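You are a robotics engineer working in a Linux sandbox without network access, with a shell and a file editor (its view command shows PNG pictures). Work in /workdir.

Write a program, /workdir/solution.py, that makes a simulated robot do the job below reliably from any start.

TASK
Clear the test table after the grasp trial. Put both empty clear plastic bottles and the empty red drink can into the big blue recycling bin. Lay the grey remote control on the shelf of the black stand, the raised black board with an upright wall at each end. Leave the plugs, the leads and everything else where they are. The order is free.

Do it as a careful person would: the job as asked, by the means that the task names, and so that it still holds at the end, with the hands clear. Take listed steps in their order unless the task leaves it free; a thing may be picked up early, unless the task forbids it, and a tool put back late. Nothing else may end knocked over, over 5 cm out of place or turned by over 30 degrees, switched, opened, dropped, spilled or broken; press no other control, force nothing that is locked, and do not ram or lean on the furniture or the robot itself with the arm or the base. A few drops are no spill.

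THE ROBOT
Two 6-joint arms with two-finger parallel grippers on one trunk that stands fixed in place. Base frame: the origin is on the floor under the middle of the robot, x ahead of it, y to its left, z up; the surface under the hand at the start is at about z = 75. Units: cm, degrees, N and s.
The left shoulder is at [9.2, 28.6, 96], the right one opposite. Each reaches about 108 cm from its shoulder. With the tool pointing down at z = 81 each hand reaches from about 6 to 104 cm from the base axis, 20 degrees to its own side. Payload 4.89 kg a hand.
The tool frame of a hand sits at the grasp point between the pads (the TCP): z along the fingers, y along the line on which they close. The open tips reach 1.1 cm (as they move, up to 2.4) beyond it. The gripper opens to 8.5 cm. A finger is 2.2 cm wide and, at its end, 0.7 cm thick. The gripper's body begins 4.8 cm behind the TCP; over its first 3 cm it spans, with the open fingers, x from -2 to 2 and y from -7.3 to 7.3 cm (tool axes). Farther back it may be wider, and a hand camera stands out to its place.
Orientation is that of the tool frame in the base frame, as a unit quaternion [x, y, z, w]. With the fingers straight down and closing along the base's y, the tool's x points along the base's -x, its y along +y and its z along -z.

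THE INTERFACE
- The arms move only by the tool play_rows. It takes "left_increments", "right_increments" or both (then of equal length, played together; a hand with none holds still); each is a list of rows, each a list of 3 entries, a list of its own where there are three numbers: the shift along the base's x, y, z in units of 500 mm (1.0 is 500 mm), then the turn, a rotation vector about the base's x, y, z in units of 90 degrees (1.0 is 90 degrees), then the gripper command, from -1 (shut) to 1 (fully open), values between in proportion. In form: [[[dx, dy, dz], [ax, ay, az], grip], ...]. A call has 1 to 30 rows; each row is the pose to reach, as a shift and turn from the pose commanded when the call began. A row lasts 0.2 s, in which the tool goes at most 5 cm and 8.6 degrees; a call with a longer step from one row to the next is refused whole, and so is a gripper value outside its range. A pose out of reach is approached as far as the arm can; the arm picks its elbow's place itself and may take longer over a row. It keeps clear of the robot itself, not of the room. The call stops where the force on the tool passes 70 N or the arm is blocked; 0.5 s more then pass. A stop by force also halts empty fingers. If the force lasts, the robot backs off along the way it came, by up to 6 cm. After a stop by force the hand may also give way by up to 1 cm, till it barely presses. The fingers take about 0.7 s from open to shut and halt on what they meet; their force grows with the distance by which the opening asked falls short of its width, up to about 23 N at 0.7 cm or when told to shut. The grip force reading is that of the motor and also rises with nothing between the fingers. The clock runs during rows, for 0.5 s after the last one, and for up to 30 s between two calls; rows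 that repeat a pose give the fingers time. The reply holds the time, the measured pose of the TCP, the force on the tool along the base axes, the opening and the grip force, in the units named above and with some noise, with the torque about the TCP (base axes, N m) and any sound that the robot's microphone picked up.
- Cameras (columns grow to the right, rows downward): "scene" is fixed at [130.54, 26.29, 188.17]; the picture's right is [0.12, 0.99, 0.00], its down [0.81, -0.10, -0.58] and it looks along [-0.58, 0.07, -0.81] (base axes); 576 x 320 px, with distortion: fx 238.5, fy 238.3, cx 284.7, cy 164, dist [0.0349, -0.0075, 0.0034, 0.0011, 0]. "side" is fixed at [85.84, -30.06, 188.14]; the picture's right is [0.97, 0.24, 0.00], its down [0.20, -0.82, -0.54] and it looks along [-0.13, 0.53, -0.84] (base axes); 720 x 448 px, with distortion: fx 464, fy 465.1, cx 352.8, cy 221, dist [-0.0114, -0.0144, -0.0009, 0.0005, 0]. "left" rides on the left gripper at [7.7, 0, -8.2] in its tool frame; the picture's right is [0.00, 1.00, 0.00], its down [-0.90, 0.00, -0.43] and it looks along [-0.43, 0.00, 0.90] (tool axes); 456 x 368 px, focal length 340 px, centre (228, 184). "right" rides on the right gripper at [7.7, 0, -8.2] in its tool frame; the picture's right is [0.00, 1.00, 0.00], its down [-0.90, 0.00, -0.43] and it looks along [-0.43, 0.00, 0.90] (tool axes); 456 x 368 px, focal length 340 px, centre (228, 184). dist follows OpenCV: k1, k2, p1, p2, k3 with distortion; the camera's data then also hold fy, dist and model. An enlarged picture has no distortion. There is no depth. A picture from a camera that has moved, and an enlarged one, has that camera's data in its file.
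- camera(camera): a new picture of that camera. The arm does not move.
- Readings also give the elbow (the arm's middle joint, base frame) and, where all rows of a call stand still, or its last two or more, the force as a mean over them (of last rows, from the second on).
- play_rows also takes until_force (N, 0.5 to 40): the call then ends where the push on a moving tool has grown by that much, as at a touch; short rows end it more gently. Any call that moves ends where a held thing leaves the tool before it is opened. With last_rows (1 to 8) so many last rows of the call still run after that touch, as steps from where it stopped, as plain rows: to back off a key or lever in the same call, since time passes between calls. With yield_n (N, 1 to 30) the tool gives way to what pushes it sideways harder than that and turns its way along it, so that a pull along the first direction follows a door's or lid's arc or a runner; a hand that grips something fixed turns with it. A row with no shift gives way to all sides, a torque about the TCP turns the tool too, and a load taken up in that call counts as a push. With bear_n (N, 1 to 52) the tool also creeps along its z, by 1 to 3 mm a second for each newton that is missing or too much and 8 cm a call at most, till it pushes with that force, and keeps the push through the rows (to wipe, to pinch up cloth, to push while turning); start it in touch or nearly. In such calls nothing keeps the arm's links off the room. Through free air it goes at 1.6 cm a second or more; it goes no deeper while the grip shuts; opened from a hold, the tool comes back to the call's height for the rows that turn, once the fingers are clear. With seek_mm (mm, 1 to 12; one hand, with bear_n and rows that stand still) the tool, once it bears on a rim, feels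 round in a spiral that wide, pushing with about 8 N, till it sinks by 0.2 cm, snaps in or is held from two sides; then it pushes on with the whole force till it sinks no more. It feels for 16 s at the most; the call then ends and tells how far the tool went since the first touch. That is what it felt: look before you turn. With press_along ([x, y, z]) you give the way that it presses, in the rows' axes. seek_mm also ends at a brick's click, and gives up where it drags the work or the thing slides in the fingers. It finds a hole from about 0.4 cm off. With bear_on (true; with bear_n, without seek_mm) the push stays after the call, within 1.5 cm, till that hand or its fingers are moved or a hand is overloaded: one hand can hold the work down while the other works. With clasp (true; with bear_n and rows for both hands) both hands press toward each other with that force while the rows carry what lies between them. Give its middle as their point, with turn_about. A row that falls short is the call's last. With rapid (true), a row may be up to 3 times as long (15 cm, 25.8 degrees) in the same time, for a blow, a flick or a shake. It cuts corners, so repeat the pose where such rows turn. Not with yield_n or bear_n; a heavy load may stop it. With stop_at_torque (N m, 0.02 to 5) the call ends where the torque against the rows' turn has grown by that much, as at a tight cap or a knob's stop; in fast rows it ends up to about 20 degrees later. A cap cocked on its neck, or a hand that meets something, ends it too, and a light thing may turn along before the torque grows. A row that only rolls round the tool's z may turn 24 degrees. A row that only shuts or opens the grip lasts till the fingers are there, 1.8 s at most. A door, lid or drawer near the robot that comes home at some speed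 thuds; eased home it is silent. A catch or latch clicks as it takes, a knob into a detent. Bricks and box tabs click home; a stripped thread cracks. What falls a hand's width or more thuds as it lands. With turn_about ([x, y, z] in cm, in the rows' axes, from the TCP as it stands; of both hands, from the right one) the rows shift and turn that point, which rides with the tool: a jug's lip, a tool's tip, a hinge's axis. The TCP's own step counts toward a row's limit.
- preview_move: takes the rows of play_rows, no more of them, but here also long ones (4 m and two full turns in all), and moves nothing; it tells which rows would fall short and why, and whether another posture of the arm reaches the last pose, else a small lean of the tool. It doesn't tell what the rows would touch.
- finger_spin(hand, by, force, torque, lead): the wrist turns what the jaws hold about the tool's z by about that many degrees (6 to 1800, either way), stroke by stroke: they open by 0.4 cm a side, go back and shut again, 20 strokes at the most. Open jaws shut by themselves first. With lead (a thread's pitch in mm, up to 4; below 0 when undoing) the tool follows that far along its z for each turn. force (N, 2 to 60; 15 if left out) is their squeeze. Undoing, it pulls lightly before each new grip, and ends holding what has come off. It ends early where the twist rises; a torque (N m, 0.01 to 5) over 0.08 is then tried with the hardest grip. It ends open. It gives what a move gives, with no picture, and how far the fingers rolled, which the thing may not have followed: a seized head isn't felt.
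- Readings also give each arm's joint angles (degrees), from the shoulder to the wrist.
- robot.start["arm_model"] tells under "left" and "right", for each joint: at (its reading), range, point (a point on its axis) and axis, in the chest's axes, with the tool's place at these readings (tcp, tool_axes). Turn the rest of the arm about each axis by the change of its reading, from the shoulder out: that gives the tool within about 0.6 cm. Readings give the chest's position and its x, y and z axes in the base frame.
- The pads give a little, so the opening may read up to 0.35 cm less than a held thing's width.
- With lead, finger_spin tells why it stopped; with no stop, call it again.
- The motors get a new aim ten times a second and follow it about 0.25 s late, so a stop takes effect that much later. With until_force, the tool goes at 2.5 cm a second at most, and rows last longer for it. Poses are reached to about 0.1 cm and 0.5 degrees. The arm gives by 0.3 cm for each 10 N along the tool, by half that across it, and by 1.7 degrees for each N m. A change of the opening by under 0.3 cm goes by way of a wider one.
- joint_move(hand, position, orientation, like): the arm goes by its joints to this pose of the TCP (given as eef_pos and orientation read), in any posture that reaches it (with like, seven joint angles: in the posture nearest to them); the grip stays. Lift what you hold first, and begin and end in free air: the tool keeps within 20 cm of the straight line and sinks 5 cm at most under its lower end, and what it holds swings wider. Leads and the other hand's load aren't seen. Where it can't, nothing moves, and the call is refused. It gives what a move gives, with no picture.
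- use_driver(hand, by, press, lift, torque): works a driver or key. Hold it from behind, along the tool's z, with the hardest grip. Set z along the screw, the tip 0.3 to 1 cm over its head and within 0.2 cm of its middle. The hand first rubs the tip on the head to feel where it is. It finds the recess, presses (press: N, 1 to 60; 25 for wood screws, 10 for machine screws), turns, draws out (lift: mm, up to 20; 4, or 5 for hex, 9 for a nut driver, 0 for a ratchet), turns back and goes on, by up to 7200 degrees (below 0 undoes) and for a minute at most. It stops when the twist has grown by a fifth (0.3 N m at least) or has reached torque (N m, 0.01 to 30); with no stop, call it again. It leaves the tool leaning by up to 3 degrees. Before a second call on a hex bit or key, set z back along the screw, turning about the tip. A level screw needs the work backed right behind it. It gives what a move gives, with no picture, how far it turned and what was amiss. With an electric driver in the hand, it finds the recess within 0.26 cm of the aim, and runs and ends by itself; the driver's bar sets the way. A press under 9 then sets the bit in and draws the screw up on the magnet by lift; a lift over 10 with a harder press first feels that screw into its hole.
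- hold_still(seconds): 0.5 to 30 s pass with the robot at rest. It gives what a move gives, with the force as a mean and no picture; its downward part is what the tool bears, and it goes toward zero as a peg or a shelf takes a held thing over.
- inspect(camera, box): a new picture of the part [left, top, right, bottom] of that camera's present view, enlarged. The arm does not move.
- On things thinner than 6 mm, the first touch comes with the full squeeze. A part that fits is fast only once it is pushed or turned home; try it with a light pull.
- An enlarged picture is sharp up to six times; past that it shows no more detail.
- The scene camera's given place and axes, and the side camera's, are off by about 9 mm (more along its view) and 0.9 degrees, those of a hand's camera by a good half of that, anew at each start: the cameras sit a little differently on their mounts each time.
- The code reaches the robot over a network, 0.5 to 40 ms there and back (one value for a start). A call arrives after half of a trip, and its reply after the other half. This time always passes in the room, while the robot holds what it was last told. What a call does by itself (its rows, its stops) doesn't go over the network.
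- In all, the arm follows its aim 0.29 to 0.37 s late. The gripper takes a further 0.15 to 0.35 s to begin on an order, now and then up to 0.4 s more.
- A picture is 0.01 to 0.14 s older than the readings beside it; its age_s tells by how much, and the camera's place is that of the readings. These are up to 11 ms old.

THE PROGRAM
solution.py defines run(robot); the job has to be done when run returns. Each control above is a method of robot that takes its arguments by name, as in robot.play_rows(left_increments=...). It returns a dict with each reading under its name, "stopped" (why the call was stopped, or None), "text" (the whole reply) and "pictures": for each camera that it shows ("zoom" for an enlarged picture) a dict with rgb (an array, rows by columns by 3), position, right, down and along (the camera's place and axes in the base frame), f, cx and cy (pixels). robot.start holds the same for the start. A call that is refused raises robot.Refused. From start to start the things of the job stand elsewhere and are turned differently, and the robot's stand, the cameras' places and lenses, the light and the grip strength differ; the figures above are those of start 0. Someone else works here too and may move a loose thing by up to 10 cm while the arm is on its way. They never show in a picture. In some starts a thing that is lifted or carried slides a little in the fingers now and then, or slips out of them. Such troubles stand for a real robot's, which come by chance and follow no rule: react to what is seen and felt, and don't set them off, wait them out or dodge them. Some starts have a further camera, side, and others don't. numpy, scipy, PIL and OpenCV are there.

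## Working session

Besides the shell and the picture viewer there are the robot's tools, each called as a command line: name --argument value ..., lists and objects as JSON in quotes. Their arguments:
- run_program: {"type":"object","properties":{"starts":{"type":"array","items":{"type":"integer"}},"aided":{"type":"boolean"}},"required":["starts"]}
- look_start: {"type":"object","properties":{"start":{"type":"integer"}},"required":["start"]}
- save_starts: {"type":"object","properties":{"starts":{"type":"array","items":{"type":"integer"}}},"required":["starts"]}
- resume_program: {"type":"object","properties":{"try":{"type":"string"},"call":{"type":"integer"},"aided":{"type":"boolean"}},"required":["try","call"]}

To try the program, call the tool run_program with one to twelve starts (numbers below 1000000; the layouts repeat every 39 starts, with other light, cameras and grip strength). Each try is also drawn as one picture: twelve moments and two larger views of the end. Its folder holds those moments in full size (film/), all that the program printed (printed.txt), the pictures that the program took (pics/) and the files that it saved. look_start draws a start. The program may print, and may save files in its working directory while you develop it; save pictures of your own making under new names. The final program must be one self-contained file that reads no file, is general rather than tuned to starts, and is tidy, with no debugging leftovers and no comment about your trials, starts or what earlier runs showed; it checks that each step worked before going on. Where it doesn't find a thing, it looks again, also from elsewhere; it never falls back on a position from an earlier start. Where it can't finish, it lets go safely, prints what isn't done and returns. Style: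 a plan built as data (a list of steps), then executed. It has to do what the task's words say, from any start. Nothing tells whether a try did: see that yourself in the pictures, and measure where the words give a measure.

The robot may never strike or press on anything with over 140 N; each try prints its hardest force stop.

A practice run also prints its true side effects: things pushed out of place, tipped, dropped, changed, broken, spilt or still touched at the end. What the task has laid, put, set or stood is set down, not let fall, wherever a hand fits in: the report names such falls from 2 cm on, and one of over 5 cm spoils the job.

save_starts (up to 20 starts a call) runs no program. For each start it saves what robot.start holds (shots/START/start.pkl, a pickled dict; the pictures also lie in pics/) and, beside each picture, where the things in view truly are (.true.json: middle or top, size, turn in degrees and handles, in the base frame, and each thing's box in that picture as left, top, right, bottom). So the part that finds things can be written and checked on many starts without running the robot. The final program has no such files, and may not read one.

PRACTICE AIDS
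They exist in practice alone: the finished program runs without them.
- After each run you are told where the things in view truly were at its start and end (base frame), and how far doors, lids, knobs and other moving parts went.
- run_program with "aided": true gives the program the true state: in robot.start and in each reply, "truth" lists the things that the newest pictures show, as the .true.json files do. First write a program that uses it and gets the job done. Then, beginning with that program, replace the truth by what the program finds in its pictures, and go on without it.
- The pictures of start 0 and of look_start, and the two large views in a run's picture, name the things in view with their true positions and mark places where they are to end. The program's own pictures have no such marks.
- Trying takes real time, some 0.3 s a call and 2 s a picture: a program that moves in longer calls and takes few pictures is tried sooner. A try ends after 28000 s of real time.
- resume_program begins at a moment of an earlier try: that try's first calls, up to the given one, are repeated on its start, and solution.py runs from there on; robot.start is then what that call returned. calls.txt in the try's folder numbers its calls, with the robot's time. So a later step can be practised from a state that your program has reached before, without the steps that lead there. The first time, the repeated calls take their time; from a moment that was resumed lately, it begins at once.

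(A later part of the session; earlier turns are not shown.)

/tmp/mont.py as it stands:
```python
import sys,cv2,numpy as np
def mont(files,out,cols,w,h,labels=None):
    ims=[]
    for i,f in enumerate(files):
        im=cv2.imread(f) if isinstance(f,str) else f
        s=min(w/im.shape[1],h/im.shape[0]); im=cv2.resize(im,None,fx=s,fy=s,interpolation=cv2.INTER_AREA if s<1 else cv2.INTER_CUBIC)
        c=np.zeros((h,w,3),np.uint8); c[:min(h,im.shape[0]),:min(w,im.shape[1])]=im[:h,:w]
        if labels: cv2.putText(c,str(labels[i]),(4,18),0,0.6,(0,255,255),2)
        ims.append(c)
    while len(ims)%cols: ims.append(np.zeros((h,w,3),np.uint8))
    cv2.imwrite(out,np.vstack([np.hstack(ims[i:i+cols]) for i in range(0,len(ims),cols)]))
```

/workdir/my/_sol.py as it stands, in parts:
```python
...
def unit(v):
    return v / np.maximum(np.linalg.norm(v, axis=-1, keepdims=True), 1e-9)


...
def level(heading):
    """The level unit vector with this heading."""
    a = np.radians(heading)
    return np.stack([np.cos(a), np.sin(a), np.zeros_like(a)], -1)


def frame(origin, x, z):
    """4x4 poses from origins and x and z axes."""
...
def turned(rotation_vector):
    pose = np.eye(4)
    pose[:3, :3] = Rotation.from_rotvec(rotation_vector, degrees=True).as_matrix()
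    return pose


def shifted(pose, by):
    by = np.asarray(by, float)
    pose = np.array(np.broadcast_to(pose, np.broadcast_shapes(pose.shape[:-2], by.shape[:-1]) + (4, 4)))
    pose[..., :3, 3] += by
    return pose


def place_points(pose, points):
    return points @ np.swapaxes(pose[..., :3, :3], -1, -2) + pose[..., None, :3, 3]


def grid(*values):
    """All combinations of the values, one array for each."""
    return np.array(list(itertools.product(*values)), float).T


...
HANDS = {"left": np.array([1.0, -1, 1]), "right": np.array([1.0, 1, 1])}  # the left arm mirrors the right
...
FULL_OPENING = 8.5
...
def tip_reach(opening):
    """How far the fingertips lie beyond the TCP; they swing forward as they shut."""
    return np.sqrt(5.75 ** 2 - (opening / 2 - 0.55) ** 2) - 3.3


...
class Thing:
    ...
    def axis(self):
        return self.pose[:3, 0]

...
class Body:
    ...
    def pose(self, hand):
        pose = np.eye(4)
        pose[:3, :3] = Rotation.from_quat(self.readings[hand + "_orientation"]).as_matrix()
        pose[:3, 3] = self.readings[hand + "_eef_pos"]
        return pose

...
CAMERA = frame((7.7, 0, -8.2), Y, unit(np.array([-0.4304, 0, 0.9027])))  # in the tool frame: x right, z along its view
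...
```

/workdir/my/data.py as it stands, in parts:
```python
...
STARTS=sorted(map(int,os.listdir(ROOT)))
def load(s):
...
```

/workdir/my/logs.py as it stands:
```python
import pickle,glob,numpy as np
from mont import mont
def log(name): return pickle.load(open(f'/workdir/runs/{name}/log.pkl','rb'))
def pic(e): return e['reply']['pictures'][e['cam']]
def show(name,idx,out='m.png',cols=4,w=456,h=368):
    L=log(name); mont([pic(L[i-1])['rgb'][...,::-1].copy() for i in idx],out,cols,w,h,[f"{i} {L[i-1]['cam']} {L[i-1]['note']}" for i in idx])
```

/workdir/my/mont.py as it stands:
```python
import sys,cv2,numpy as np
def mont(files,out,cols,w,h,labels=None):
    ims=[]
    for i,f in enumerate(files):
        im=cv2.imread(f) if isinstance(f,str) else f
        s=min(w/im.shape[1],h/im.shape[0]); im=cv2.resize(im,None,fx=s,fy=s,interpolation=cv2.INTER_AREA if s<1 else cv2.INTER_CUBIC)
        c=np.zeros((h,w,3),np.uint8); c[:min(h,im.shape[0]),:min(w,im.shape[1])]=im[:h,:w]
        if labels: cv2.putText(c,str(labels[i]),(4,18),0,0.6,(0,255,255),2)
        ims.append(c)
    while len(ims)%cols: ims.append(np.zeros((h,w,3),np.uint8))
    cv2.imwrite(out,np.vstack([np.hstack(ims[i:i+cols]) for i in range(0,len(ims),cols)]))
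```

View /workdir/my/m.png

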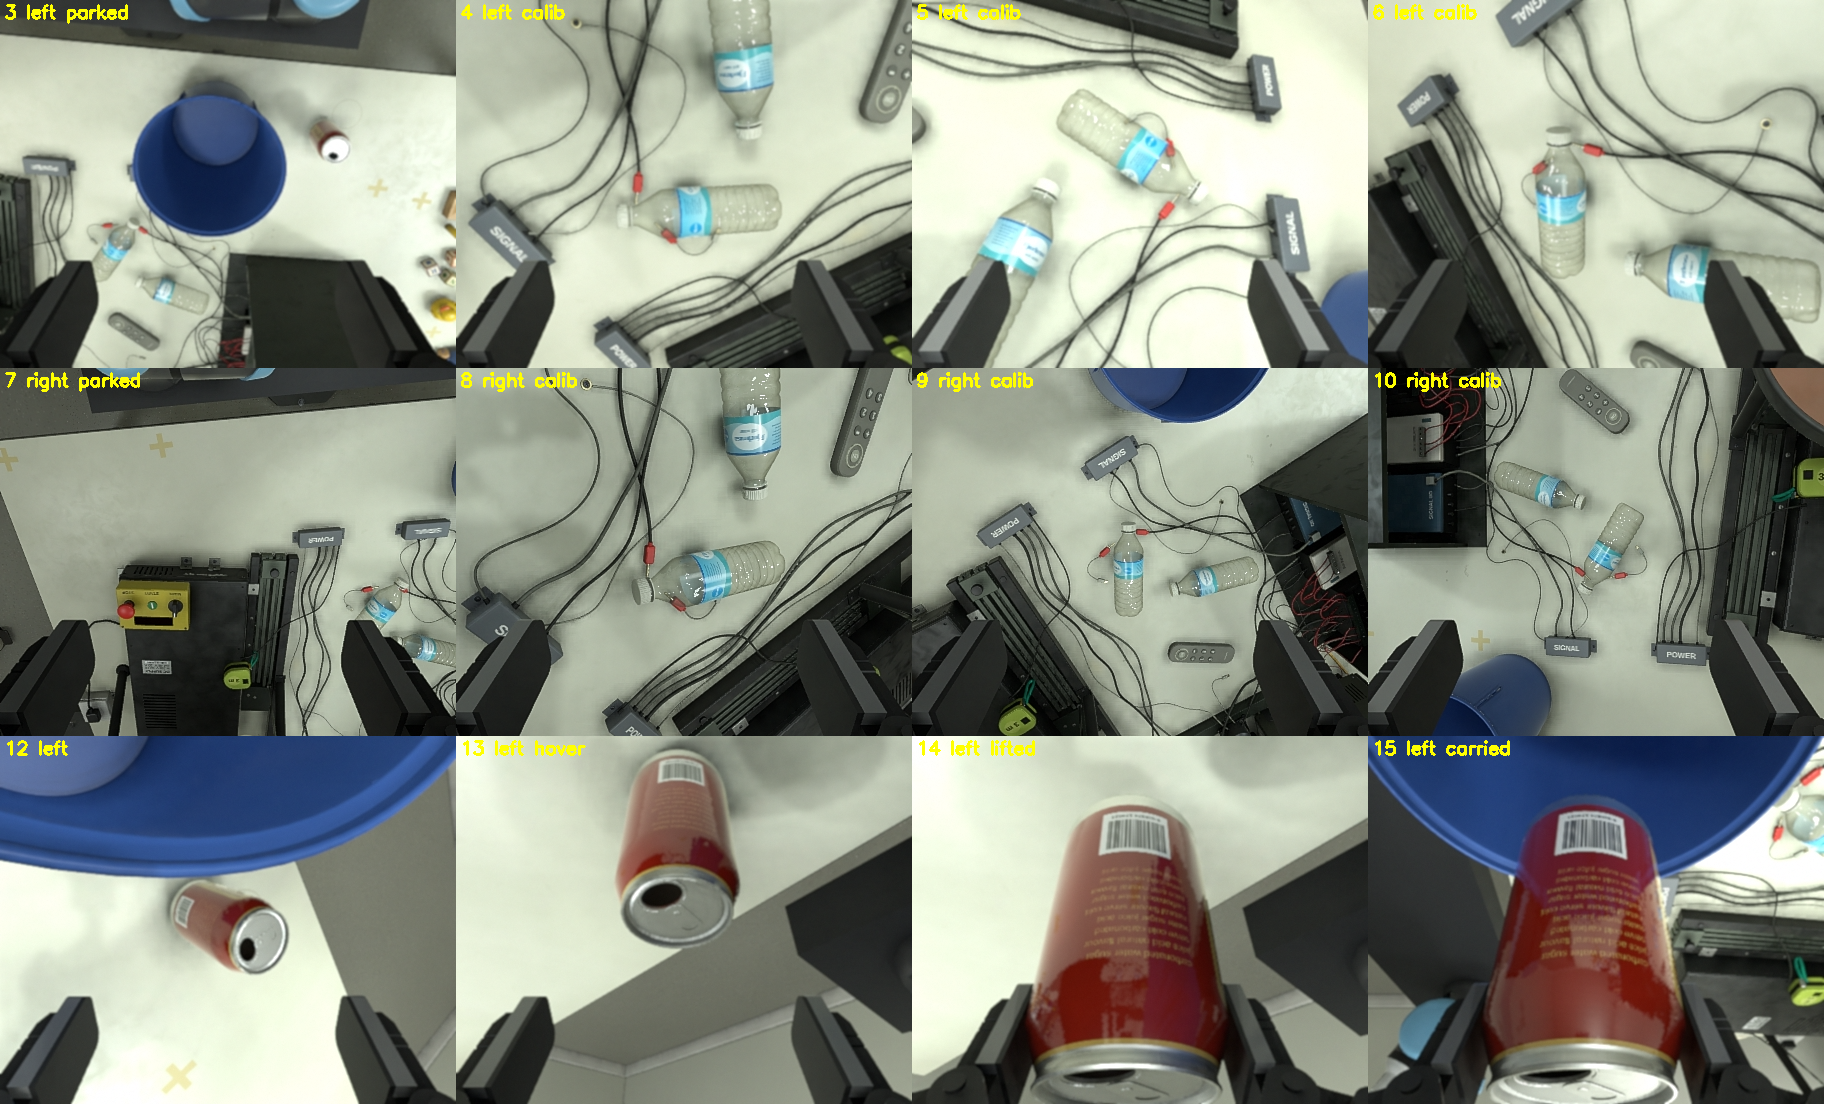

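```bash
cd /workdir/my; python -c "
from logs import *
show('015_start0',[20,21,28,29,31,34,42,45,49,57,66,67])
"
```

```text
(no output)
```

View /workdir/my/m.png

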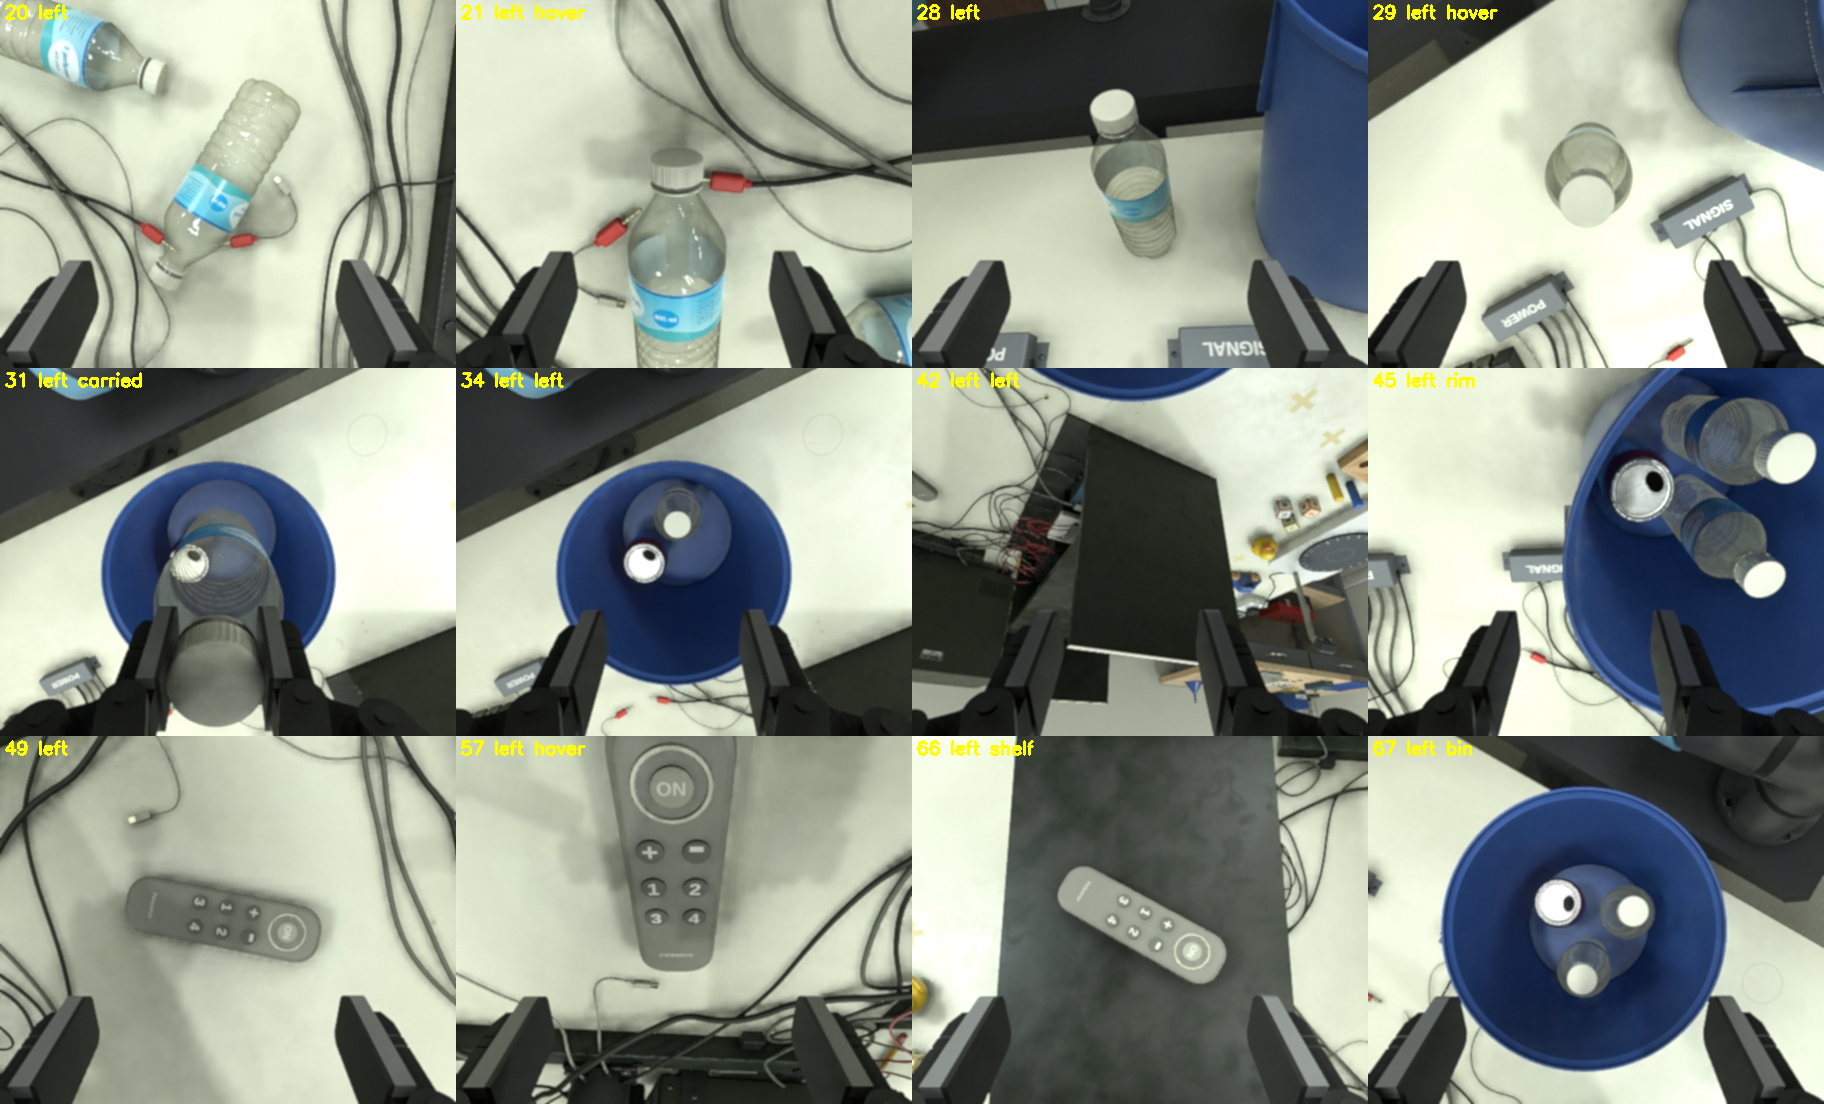

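```bash
cd /workdir; ls runs/*/pics/*zoom*.json | head; f=$(ls runs/*/pics/*zoom*.json | head -1); cat $f; python -c "
import cv2,glob,json
for f in sorted(glob.glob('runs/*/pics/*zoom*.png'))[:12]: print(f,cv2.imread(f).shape,json.load(open(f[:-3]+'json')).get('f'))"; grep -n inspect my/*.py src/*.py | head
python - <<'E'
import sys; sys.path.insert(0,'my')
from data import *
for s in STARTS[:37:3]:
    st,d=load(s); c=st['pictures']['scene']
    print(s,list(st['pictures']),np.round(c['position']),np.round(c['along'],2),c['rgb'].shape,round(c['f']),[ (st['pictures'][h]['rgb'].shape,round(st['pictures'][h]['f'])) for h in('left',)],d['black stand shelf'][0]['top'])
E
```

```text
runs/003_start21/pics/002_zoom.json
runs/003_start21/pics/003_zoom.json
runs/003_start21/pics/005_zoom.json
runs/003_start21/pics/006_zoom.json
runs/003_start21/pics/009_zoom.json
runs/003_start21/pics/010_zoom.json
runs/003_start21/pics/012_zoom.json
runs/003_start21/pics/013_zoom.json
runs/003_start21/pics/016_zoom.json
runs/003_start21/pics/017_zoom.json
{"position": [69.21, -103.91, 180.69], "right": [0.9905, 0.1378, 0.0], "down": [0.1065, -0.7658, -0.6342], "along": [-0.0874, 0.6282, -0.7731], "f": 1613.6, "cx": 472.0, "cy": 868.7, "age_s": 0.022}runs/003_start21/pics/002_zoom.png (450, 720, 3) 1613.6
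runs/003_start21/pics/003_zoom.png (320, 576, 3) 778.9
runs/003_start21/pics/005_zoom.png (450, 720, 3) 1613.6
runs/003_start21/pics/006_zoom.png (320, 576, 3) 778.9
runs/003_start21/pics/009_zoom.png (450, 720, 3) 1613.6
runs/003_start21/pics/010_zoom.png (320, 576, 3) 778.9
runs/003_start21/pics/012_zoom.png (450, 720, 3) 1613.6
runs/003_start21/pics/013_zoom.png (320, 576, 3) 778.9
runs/003_start21/pics/016_zoom.png (368, 456, 3) 340.4
runs/003_start21/pics/017_zoom.png (368, 456, 3) 680.9
runs/004_start4/pics/006_zoom.png (368, 456, 3) 680.9
runs/004_start4/pics/010_zoom.png (368, 456, 3) 680.9
my/t1.py:18:    if name=='inspect' and k['camera']=='side':
my/z_look.py:5:    robot.inspect(camera='scene',box=[200,40,380,190])
my/z_look.py:6:    robot.inspect(camera='side',box=[60,0,400,300])
src/z_probe.py:31:        r=robot.inspect(camera=hand,box=[114,92,342,276]); log.append((b.pose(hand),r))
0 ['scene', 'right', 'left', 'side'] [131.  26. 188.] [-0.58  0.07 -0.81] (320, 576, 3) 238 [((368, 456, 3), 340)] [96.8, 54.8, 100.6]
4 ['scene', 'right', 'left', 'side'] [ 65.  76. 189.] [-0.08 -0.64 -0.77] (320, 576, 3) 390 [((368, 456, 3), 340)] [96.8, 14.8, 100.6]
7 ['scene', 'right', 'left', 'side'] [144. 110. 196.] [-0.58 -0.54 -0.61] (320, 576, 3) 436 [((368, 456, 3), 340)] [96.8, 54.8, 100.6]
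10 ['scene', 'right', 'left', 'side'] [126.  47. 181.] [-0.54 -0.48 -0.7 ] (320, 576, 3) 338 [((368, 456, 3), 340)] [96.8, 9.8, 100.6]
13 ['scene', 'right', 'left', 'side'] [  91. -109.  200.] [-0.13  0.71 -0.69] (320, 576, 3) 436 [((368, 456, 3), 340)] [96.8, 14.8, 100.6]
16 ['scene', 'right', 'left', 'side'] [-11.  76. 164.] [ 0.66 -0.39 -0.64] (320, 576, 3) 316 [((368, 456, 3), 340)] [96.8, 54.8, 100.6]
19 ['scene', 'right', 'left', 'side'] [121.  51. 183.] [-0.51 -0.47 -0.72] (320, 576, 3) 321 [((368, 456, 3), 340)] [96.8, 14.8, 100.6]
22 ['scene', 'right', 'left', 'side'] [133. -30. 188.] [-0.57  0.21 -0.8 ] (320, 576, 3) 236 [((368, 456, 3), 340)] [96.8, 9.8, 100.6]
25 ['scene', 'right', 'left', 'side'] [127.  16. 190.] [-0.55 -0.17 -0.82] (320, 576, 3) 236 [((368, 456, 3), 340)] [96.8, 14.8, 100.6]
28 ['scene', 'right', 'left', 'side'] [110.  85. 203.] [-0.31 -0.65 -0.69] (320, 576, 3) 436 [((368, 456, 3), 340)] [96.8, 14.8, 100.6]
31 ['scene', 'right', 'left', 'side'] [121. -63. 175.] [-0.41  0.53 -0.74] (320, 576, 3) 262 [((368, 456, 3), 340)] [96.8, 14.8, 100.6]
34 ['scene', 'right', 'left', 'side'] [ 82.  47. 193.] [-0.14 -0.53 -0.84] (320, 576, 3) 391 [((368, 456, 3), 340)] [96.8, 9.8, 100.6]
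38 ['scene', 'right', 'left', 'side'] [110.  42. 195.] [-0.44 -0.34 -0.83] (320, 576, 3) 288 [((368, 456, 3), 340)] [96.8, 14.8, 100.6]
```

```bash
cd /workdir/my; export OMP_NUM_THREADS=1; cat > t8.py <<'E'
from lib import *
from logs import *
import time
def cam(p): return frame(np.array(p['position']),np.array(p['right']),np.array(p['along']))
def feats(p):
    g=cv2.cvtColor(p['rgb'],cv2.COLOR_RGB2GRAY); m=np.full(g.shape,255,np.uint8); m[240:,:115]=0; m[240:,-135:]=0
    k,d=cv2.SIFT_create(contrastThreshold=0.02).detectAndCompute(g,m)
    uv=np.array([x.pt for x in k])+OFF
    return unit(np.c_[(uv-(p['cx'],p['cy']))/p['f'],np.ones(len(uv))]),d
def mount(v): return shifted(turned(v[3:]),v[:3])
def calibrate(ps):
    F=[feats(p) for p in ps]; pairs=[]
    for i,j in itertools.combinations(range(len(ps)),2):
        ms=[m for m,n in cv2.BFMatcher().knnMatch(F[i][1],F[j][1],k=2) if m.distance<0.8*n.distance]
        pairs.append((i,j,F[i][0][[m.queryIdx for m in ms]],F[j][0][[m.trainIdx for m in ms]]))
    def gaps(v):
        C=[cam(p)@mount(v) for p in ps]; out=[]
        for i,j,a,b in pairs:
            a,b=a@C[i][:3,:3].T,b@C[j][:3,:3].T
            n=np.cross(a,b); out.append(unit(n)@(C[j][:3,3]-C[i][:3,3]))
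        return np.concatenate(out)
    v=np.zeros(6); ok=np.abs(gaps(v))<3
    for s in(0.6,0.2,0.08):
        r=least_squares(lambda v:np.r_[gaps(v)[ok]/s,v/0.5*0.7],v,loss='cauchy'); v=r.x
    g=gaps(v); J=r.jac; 
    return v,[len(p[2]) for p in pairs],(np.abs(g)<0.15).sum(),np.median(np.abs(g[np.abs(g)<0.3])),np.sqrt(np.diag(np.linalg.inv(J.T@J)))
OFF=0.25
for name in sorted(glob.glob('../runs/015*')):
    L=log(name.split('/')[-1])
    for h in HANDS:
        ps=[pic(e) for e in L if e['cam']==h and e['note'] in('calib','parked')]
        t=time.time(); v,n,inl,med,sd=calibrate(ps); v2=calibrate(ps[1:])[0]
        print(name[-7:],h[0],v.round(2),n,inl,med.round(3),sd.round(2),'d',(v2-v).round(2),round(time.time()-t,1))
E
python t8.py
```

```text
_start0 l [ 0.56 -0.49  0.68 -0.35  0.06  0.3 ] [39, 38, 28, 149, 110, 87] 158 0.048 [0.06 0.03 0.2  0.04 0.06 0.16] d [-0.8   0.36 44.46 -0.11  0.26 -0.23] 0.8
_start0 r [ 0.41 -0.08  0.36  0.02 -0.07 -0.18] [31, 39, 37, 51, 34, 68] 47 0.077 [0.1  0.13 0.16 0.09 0.07 0.05] d [ 0.37  0.3  -0.35  0.12 -0.29  1.37] 0.7
_start1 l [-0.18  0.42 -0.55  0.01 -0.2   0.11] [21, 30, 12, 62, 35, 52] 56 0.032 [0.05 0.06 0.2  0.05 0.05 0.1 ] d [0.000e+00 3.000e-02 4.547e+01 9.000e-02 2.770e+00 2.000e-02] 0.6
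_start1 r [-0.05  0.32 -0.62 -0.08  0.01  0.12] [45, 27, 24, 72, 48, 100] 55 0.101 [0.14 0.06 0.33 0.06 0.14 0.12] d [-0.15 -0.31 45.09 -0.1  -0.25 -0.16] 0.7
start15 l [ 0.65 -0.56 -0.55 -0.62 -0.51  0.07] [37, 18, 24, 52, 32, 46] 72 0.052 [0.04 0.08 0.22 0.09 0.04 0.09] d [-0.51  0.23 46.38  0.55  2.35 -0.  ] 0.7
start15 r [ 0.03 -0.02  1.98  0.19  0.05  1.51] [26, 38, 17, 29, 127, 40] 147 0.015 [0.01 0.01 0.35 0.01 0.02 0.19] d [ 0.01  0.01 -1.55 -0.06 -0.06  0.12] 0.7
start21 l [-0.39  0.3   2.57 -0.75  0.3  -0.06] [29, 31, 38, 65, 43, 34] 66 0.029 [0.06 0.09 0.38 0.13 0.08 0.2 ] d [ 0.44 -0.22 42.38  0.83 -0.22  0.06] 0.7
start21 r [-0.21  0.43  0.52  0.44  0.23 -0.17] [20, 12, 24, 41, 32, 30] 42 0.063 [0.13 0.08 0.33 0.09 0.13 0.14] d [ 0.29 -0.38 44.88 -0.4  -0.15  0.22] 0.7
start33 l [-0.03  0.21 -0.98 -0.34 -0.64  0.73] [26, 24, 14, 46, 110, 38] 158 0.025 [0.01 0.01 0.22 0.02 0.03 0.15] d [ 0.   -0.01  1.49  0.    0.01  0.  ] 0.7
start33 r [-0.5   0.22  1.37 -0.13  0.41 -0.15] [25, 33, 92, 70, 78, 59] 65 0.087 [0.11 0.08 0.36 0.05 0.08 0.2 ] d [ 0.13 -0.15 -0.76 -0.19 -0.19  1.36] 1.0
_start4 l [ 0.06 -0.02  0.4  -0.   -0.37 -0.3 ] [28, 22, 32, 58, 30, 34] 61 0.04 [0.09 0.13 0.29 0.17 0.12 0.27] d [5.000e-02 7.000e-02 4.465e+01 1.000e-02 3.700e-01 3.000e-01] 0.6
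_start4 r [ 0.37  0.31 -0.96  0.07  0.4  -0.37] [41, 29, 103, 62, 69, 61] 83 0.087 [0.06 0.05 0.21 0.04 0.06 0.12] d [-0.06 -0.46  0.07 -0.5   0.01  0.68] 0.7
_start7 l [ 0.09  0.06 -0.11 -0.25  0.62 -0.29] [21, 61, 28, 61, 156, 59] 157 0.063 [0.1  0.07 0.11 0.07 0.09 0.14] d [ 0.14  0.04 -0.27  0.04 -0.16  0.32] 0.7
_start7 r [-0.02 -0.32  0.11  0.12 -0.01  0.15] [32, 39, 50, 53, 73, 98] 67 0.075 [0.02 0.12 0.12 0.08 0.01 0.05] d [ 0.89  0.69  0.99  0.23 -0.73  2.94] 0.8
_start9 l [-1.37  6.42  7.64  1.33  2.5  -0.22] [43, 23, 25, 107, 211, 91] 412 0.022 [0.06 0.29 1.62 0.48 0.46 0.81] d [ 0.19 -0.99  5.7   6.57 -0.6  -0.  ] 0.8
_start9 r [ 0.23  0.31 -0.81  0.6  -0.72  0.23] [26, 36, 29, 67, 249, 88] 282 0.044 [0.22 0.07 0.48 0.05 0.17 0.11] d [  3.02  -7.8   16.84 -10.65  -3.18 -32.38] 0.8
```

```bash
cd /workdir/my; export OMP_NUM_THREADS=1; cat > t9.py <<'E'
from lib import *
from logs import *
ims=[]
for s in STARTS:
    st,d=load(s)
    for h in HANDS: ims.append(st['pictures'][h]['rgb'].astype(float))
print({ (i.shape) for i in ims}, {round(load(s)[0]['pictures']['left']['f'],1) for s in STARTS})
med=np.median([i.mean(2)/np.percentile(i,90) for i in ims],0)
L=log('015_start0'); a=pic(L[7])['rgb'][...,::-1].astype(float); b=pic(L[27])['rgb'][...,::-1].astype(float)
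out=[]
P=np.array([(x,s*y,z) for s in(-1,1) for x in(-1.1,1.1) for y in(4.25,4.95) for z in(1.1,-2.6)])
c=place_points(np.linalg.inv(CAMERA),P); uv=c[:,:2]/c[:,2:]*340.4+(228,184)
for im in(np.repeat(med[...,None],3,2)*255,a,b):
    im=(255*(np.clip(im,0,255)/255)**0.6).astype(np.uint8)
    im=cv2.resize(im[220:],None,fx=3,fy=3,interpolation=cv2.INTER_CUBIC)
    for u,v in uv: cv2.circle(im,(int(u*3),int((v-220)*3)),3,(0,0,255),-1)
    out.append(im)
cv2.imwrite('m.png',np.vstack(out)); print(uv.round(1))
E
python t9.py
```

```text
{(368, 456, 3)} {340.4}
[[109.2 294.1]
 [ 64.4 397. ]
 [ 89.7 294.1]
 [ 37.4 397. ]
 [ 99.2 243.2]
 [ 44.8 336.9]
 [ 78.  243.2]
 [ 14.6 336.9]
 [346.8 294.1]
 [391.6 397. ]
 [366.3 294.1]
 [418.6 397. ]
 [356.8 243.2]
 [411.2 336.9]
 [378.  243.2]
 [441.4 336.9]]
```

View /workdir/my/m.png

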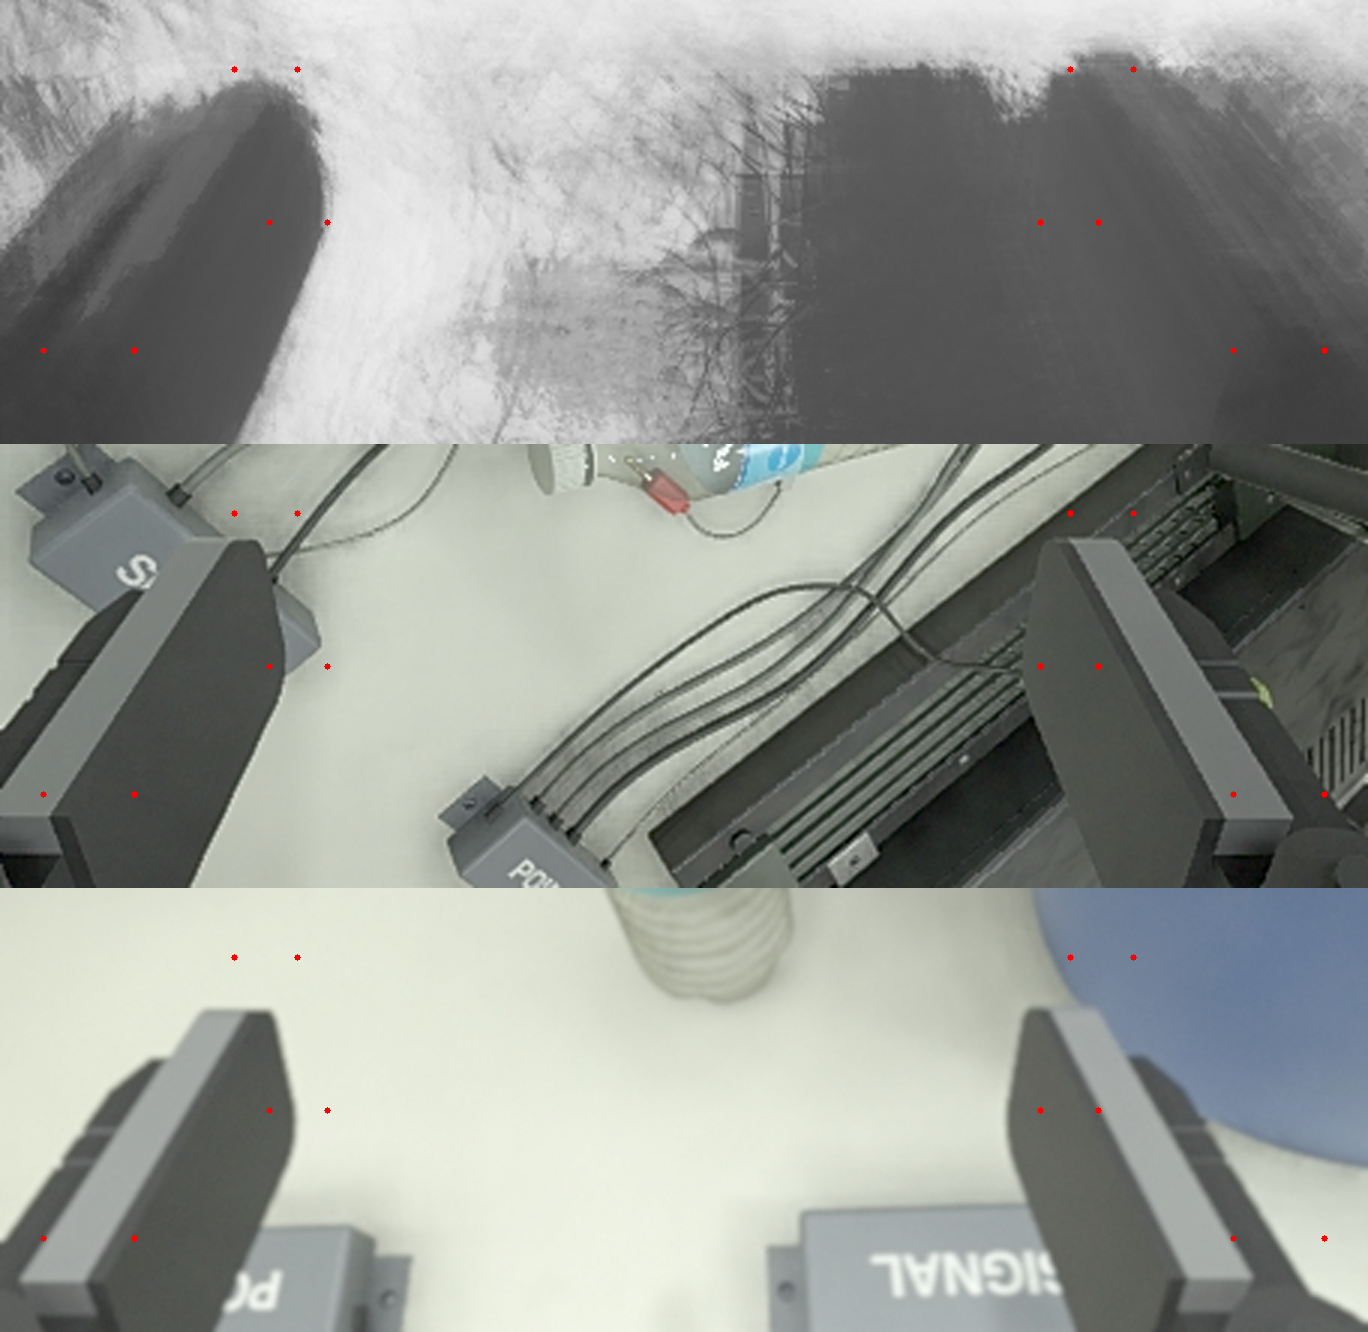

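```bash
cd /workdir/my; python -c "
from lib import *
from mont import mont
S=STARTS[1:37:2]+[22,34]
mont([load(s)[0]['pictures']['scene']['rgb'][...,::-1].copy() for s in S],'m.png',4,460,256,S)
"
```

```text
(no output)
```

View /workdir/my/m.png

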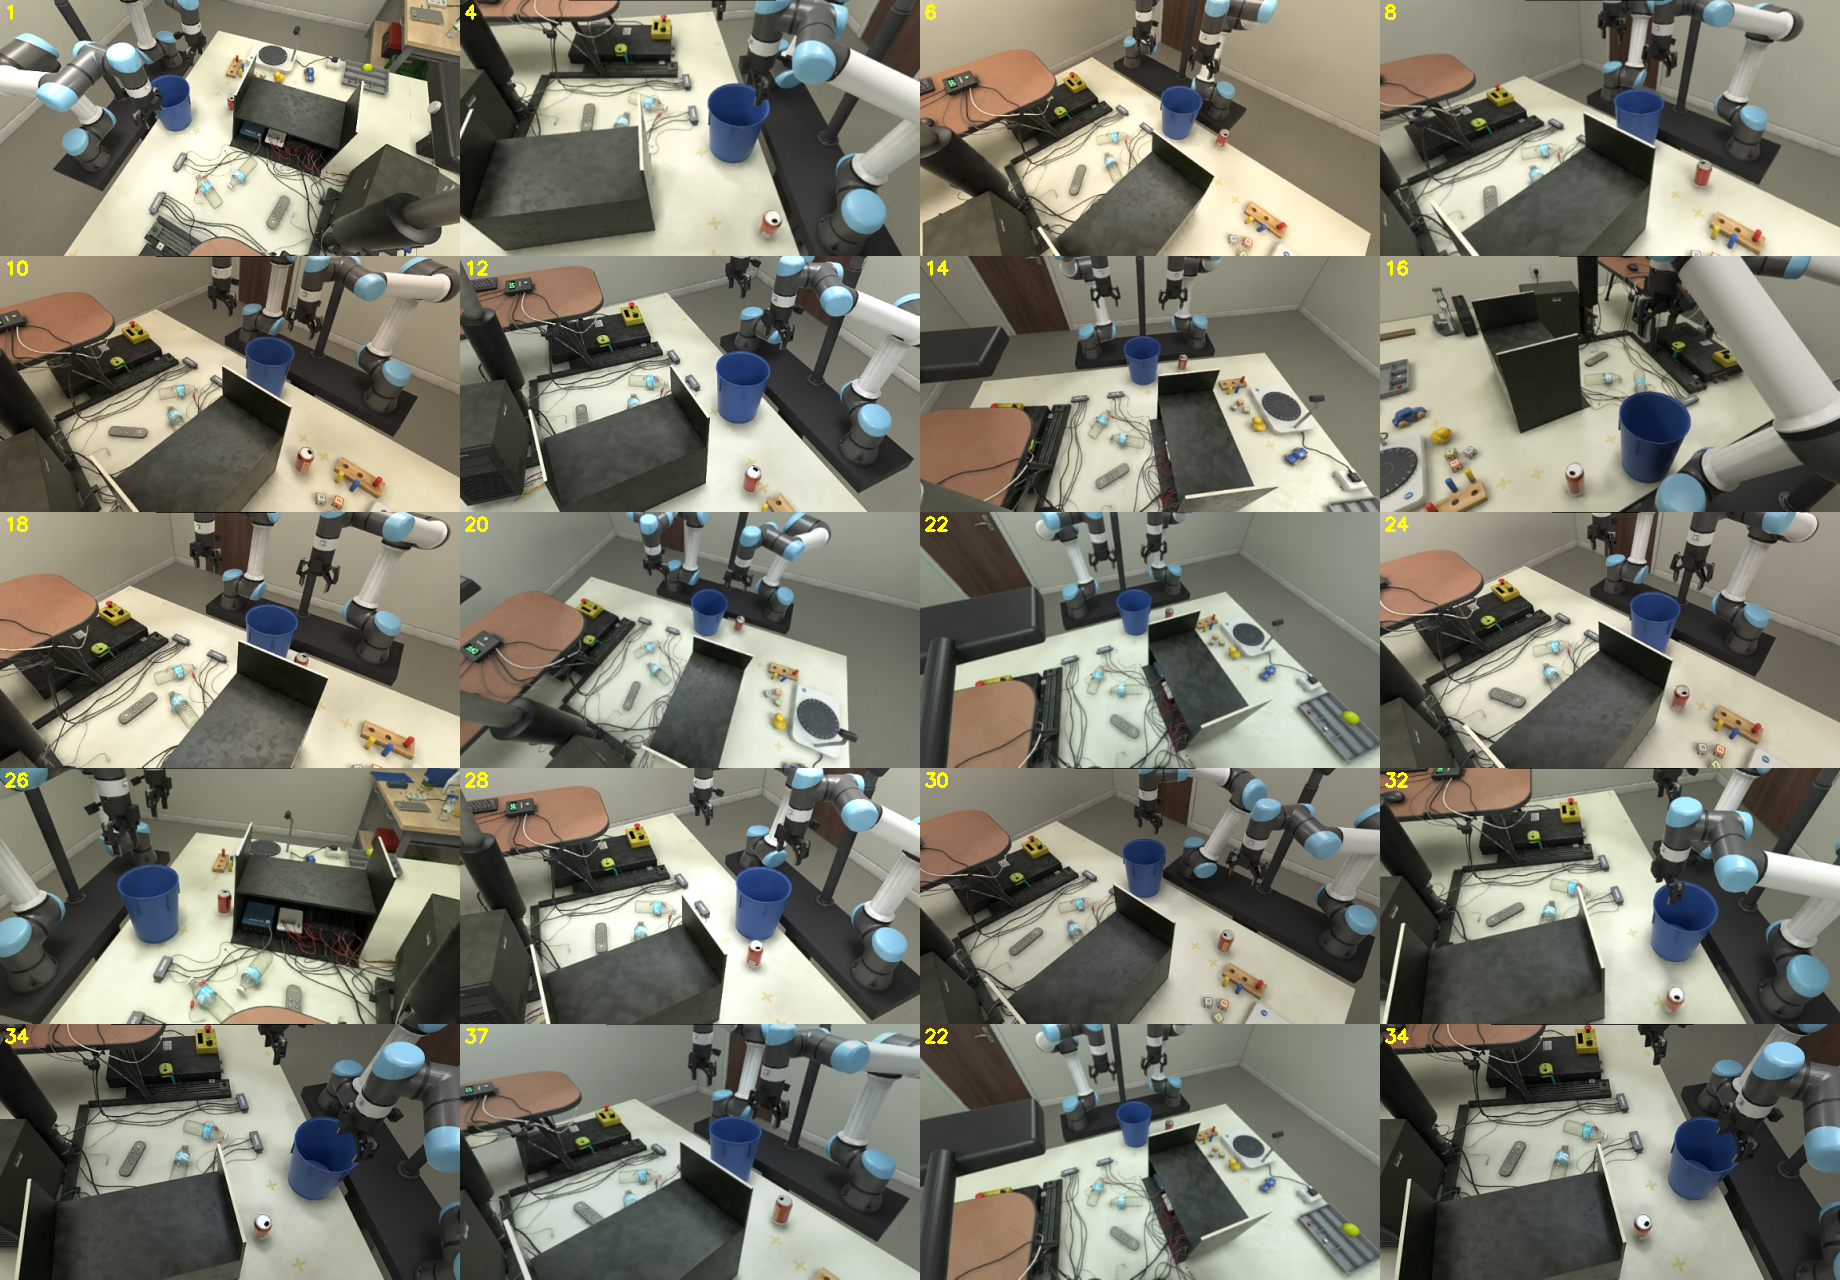

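```bash
cd /workdir; cat > src/e1_view.py <<'E'


# ---------------------------------------------------------------- pictures

def ramp(value, low, high):
    return np.clip((value - low) / (high - low), 0, 1)


def white_of(rgb):
    """The colour of the table, which is the brightest large surface in a picture."""
    pixels = rgb[::3, ::3].reshape(-1, 3).astype(np.float32)
    brightness = pixels.mean(1)
    top = np.percentile(brightness, 92)
    bright = pixels[(brightness > 0.7 * top) & (brightness <= top) & (pixels.max(1) < 252)]
    return np.median(bright / bright.mean(1, keepdims=True), 0) * top


def colour_maps(rgb, white):
    """How much each pixel looks like the things that matter."""
    colours = (cv2.GaussianBlur(rgb.astype(np.float32), (0, 0), 0.7) + 4) / white
    r, g, b = np.moveaxis(colours, -1, 0)
    high, low = colours.max(-1), colours.min(-1)
    return {
        "shade": -np.log(low),
        "dark": ramp(high, 0.75, 0.45),
        "grey": ramp(high, 0.72, 0.6) * ramp(high, 0.2, 0.26) * ramp(1 - low / high, 0.3, 0.2),
        "blue": ramp(1 - np.maximum(r, g) / b, 0.08, 0.2) * ramp(high, 0.1, 0.16),
        "label": ramp(1 - r / np.minimum(g, b), 0.06, 0.2) * ramp(high, 0.3, 0.4),
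        "red": ramp(1 - np.maximum(g, b) / r, 0.1, 0.26) * ramp(high, 0.15, 0.22),
    }


class View:
    """A picture with its camera's pose. Pixels that are covered up count as unknown."""

    def __init__(self, picture, white, mount=np.eye(4)):
        self.pose = frame(picture["position"], unit(np.array(picture["right"])), unit(np.array(picture["along"]))) @ mount
        self.eye, self.focal = self.pose[:3, 3], picture["f"]
        self.centre = np.array([picture["cx"], picture["cy"]]) - 0.5
        self.maps = colour_maps(picture["rgb"], white)

    def depth(self, points):
        return np.maximum((points - self.eye) @ self.pose[:3, 2], 1)

    def project(self, points):
        return self.centre + self.focal * (points - self.eye) @ self.pose[:3, :2] / self.depth(points)[..., None]

    def point_at(self, pixel, height):
        """Where the ray through this pixel passes this height."""
        ray = self.pose[:3, :3] @ np.r_[pixel - self.centre, self.focal]
        return self.eye + ray * (height - self.eye[2]) / min(ray[2], -1e-3)

    def sample(self, colour, pixels):
        pixels = pixels.astype(np.float32)
        values = cv2.remap(self.maps[colour], pixels.reshape(1, -1, 2), None, cv2.INTER_LINEAR, borderValue=np.nan)
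        return values.reshape(pixels.shape[:-1])

    def hull(self, points):
        return cv2.convexHull(self.project(points).astype(np.float32))[:, 0]

    def cover(self, solids):
        """Marks what lies behind these convex sets of points as unknown."""
        mask = np.zeros(self.maps["shade"].shape, np.uint8)
        for points in solids:
            if self.depth(points).min() > 1:
                cv2.fillConvexPoly(mask, np.round(self.hull(points)).astype(np.int32), 1)
        for values in self.maps.values():
            values[mask > 0] = np.nan

    def contrast(self, outline, colour, full, gaps):
        """For points all along a closed outline: how much more of the colour lies inside than outside."""
        corners = np.vstack([outline, outline[:1]])
        lengths = np.r_[0, np.cumsum(np.linalg.norm(np.diff(corners, axis=0), axis=1))]
        stations = np.linspace(0, lengths[-1], 161)
        line = np.stack([np.interp(stations, lengths, corners[:, i]) for i in (0, 1)], 1)
        outward = unit(np.diff(line, axis=0))[:, ::-1] * (1, -1) * np.sign(cv2.contourArea(outline.astype(np.float32), True))
        steps = np.multiply.outer(np.outer((-1, 1), gaps), outward)
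        inside, outside = self.sample(colour, (line[1:] + line[:-1]) / 2 + steps)
        return np.clip((inside - outside) / full, -1, 1)


def solid(outline, sides=32):
    """Points on the surface that an outline of (x, radius) pairs sweeps around the x axis."""
    around = level(np.arange(sides) * 360 / sides)[:, [2, 0, 1]]
    return np.concatenate([x * X + radius * around for x, radius in outline])


def finger_pads(opening):
    """The corners of both finger pads in the tool frame."""
    tip, half = tip_reach(opening), opening / 2
    shape = [(-1.1, tip - 3.7), (-1.1, tip - 0.4), (-0.98, tip - 0.12), (-0.7, tip), (0.7, tip), (0.98, tip - 0.12),
             (1.1, tip - 0.4), (1.1, tip - 3.7)]
    return [np.array([(x, side * y, z) for x, z in shape for y in (half, half + 0.72)]) for side in (-1, 1)]


def search_simplex(score, start, steps):
    """The values near start with the best score."""
    simplex = start + np.vstack([np.zeros(len(start)), np.diag(steps)])
    options = {"initial_simplex": simplex, "xatol": 0.02, "fatol": 0.002, "maxfev": 200}
    return minimize(lambda values: -score(values), start, method="Nelder-Mead", options=options).x


def find_mount(pictures, white):
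    """How a hand's camera is shifted on its mount, judged by where its pictures show the open fingers."""
    camera = dict(pictures[0], position=CAMERA[:3, 3], right=CAMERA[:3, 0], along=CAMERA[:3, 2])
    view = View(dict(camera, rgb=np.max([picture["rgb"] for picture in pictures], 0)), white)

    def score(shift, gaps):
        outlines = [view.hull(pad - shift) for pad in finger_pads(FULL_OPENING)]
        return np.nan_to_num([view.contrast(outline, "dark", 1, gaps) for outline in outlines]).mean()

    shifts = grid(*[np.arange(-1.2, 1.3, 0.3)] * 3).T
    shift = max(shifts, key=partial(score, gaps=(4, 8, 12)))
    for gaps in ((2, 4, 8), (1, 2)):
        shift = search_simplex(partial(score, gaps=gaps), shift, [0.1] * 3)
    return shifted(np.eye(4), shift @ CAMERA[:3, :3]), score(shift, (2, 3))
E
cd my; export OMP_NUM_THREADS=1; cat > t10.py <<'E'
from lib import *
from logs import *
import time
out=[];M={}
for name in sorted(glob.glob('../runs/015*')):
    n=name.split('/')[-1]; L=log(n)
    for h in HANDS:
        ps=[pic(e) for e in L if e['cam']==h and e['note'] in('calib','parked')]
        w=white_of(np.vstack([p['rgb'] for p in ps]))
        t=time.time(); m,q=find_mount(ps,w); m1,q1=find_mount(ps[:2],w); M[n,h]=(w,m)
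        print(n,h[0],w.round(),m[:3,3].round(2),round(q,2),(m1-m)[:3,3].round(2),round(q1,2),round(time.time()-t,1))
        im=np.max([p['rgb'] for p in ps],0)[...,::-1].copy(); im=cv2.resize(im,None,fx=2,fy=2,interpolation=cv2.INTER_CUBIC)
        v=View(dict(ps[0],position=CAMERA[:3,3],right=CAMERA[:3,0],along=CAMERA[:3,2]),w,m)
        for pad in finger_pads(8.5): cv2.polylines(im,[np.round((v.hull(pad)+.5)*2-.5).astype(np.int32)],True,(0,0,255),1)
        out.append(np.hstack([im[440:,60:290],im[440:,-290:-60]]))
mont(out,'m.png',4,460,296); pickle.dump(M,open('mounts.pkl','wb'))
E
python t10.py
```

```text
Traceback (most recent call last):
  File "/workdir/my/t10.py", line 9, in <module>
    w=white_of(np.vstack([p['rgb'] for p in ps]))
      ^^^^^^^^
NameError: name 'white_of' is not defined
```

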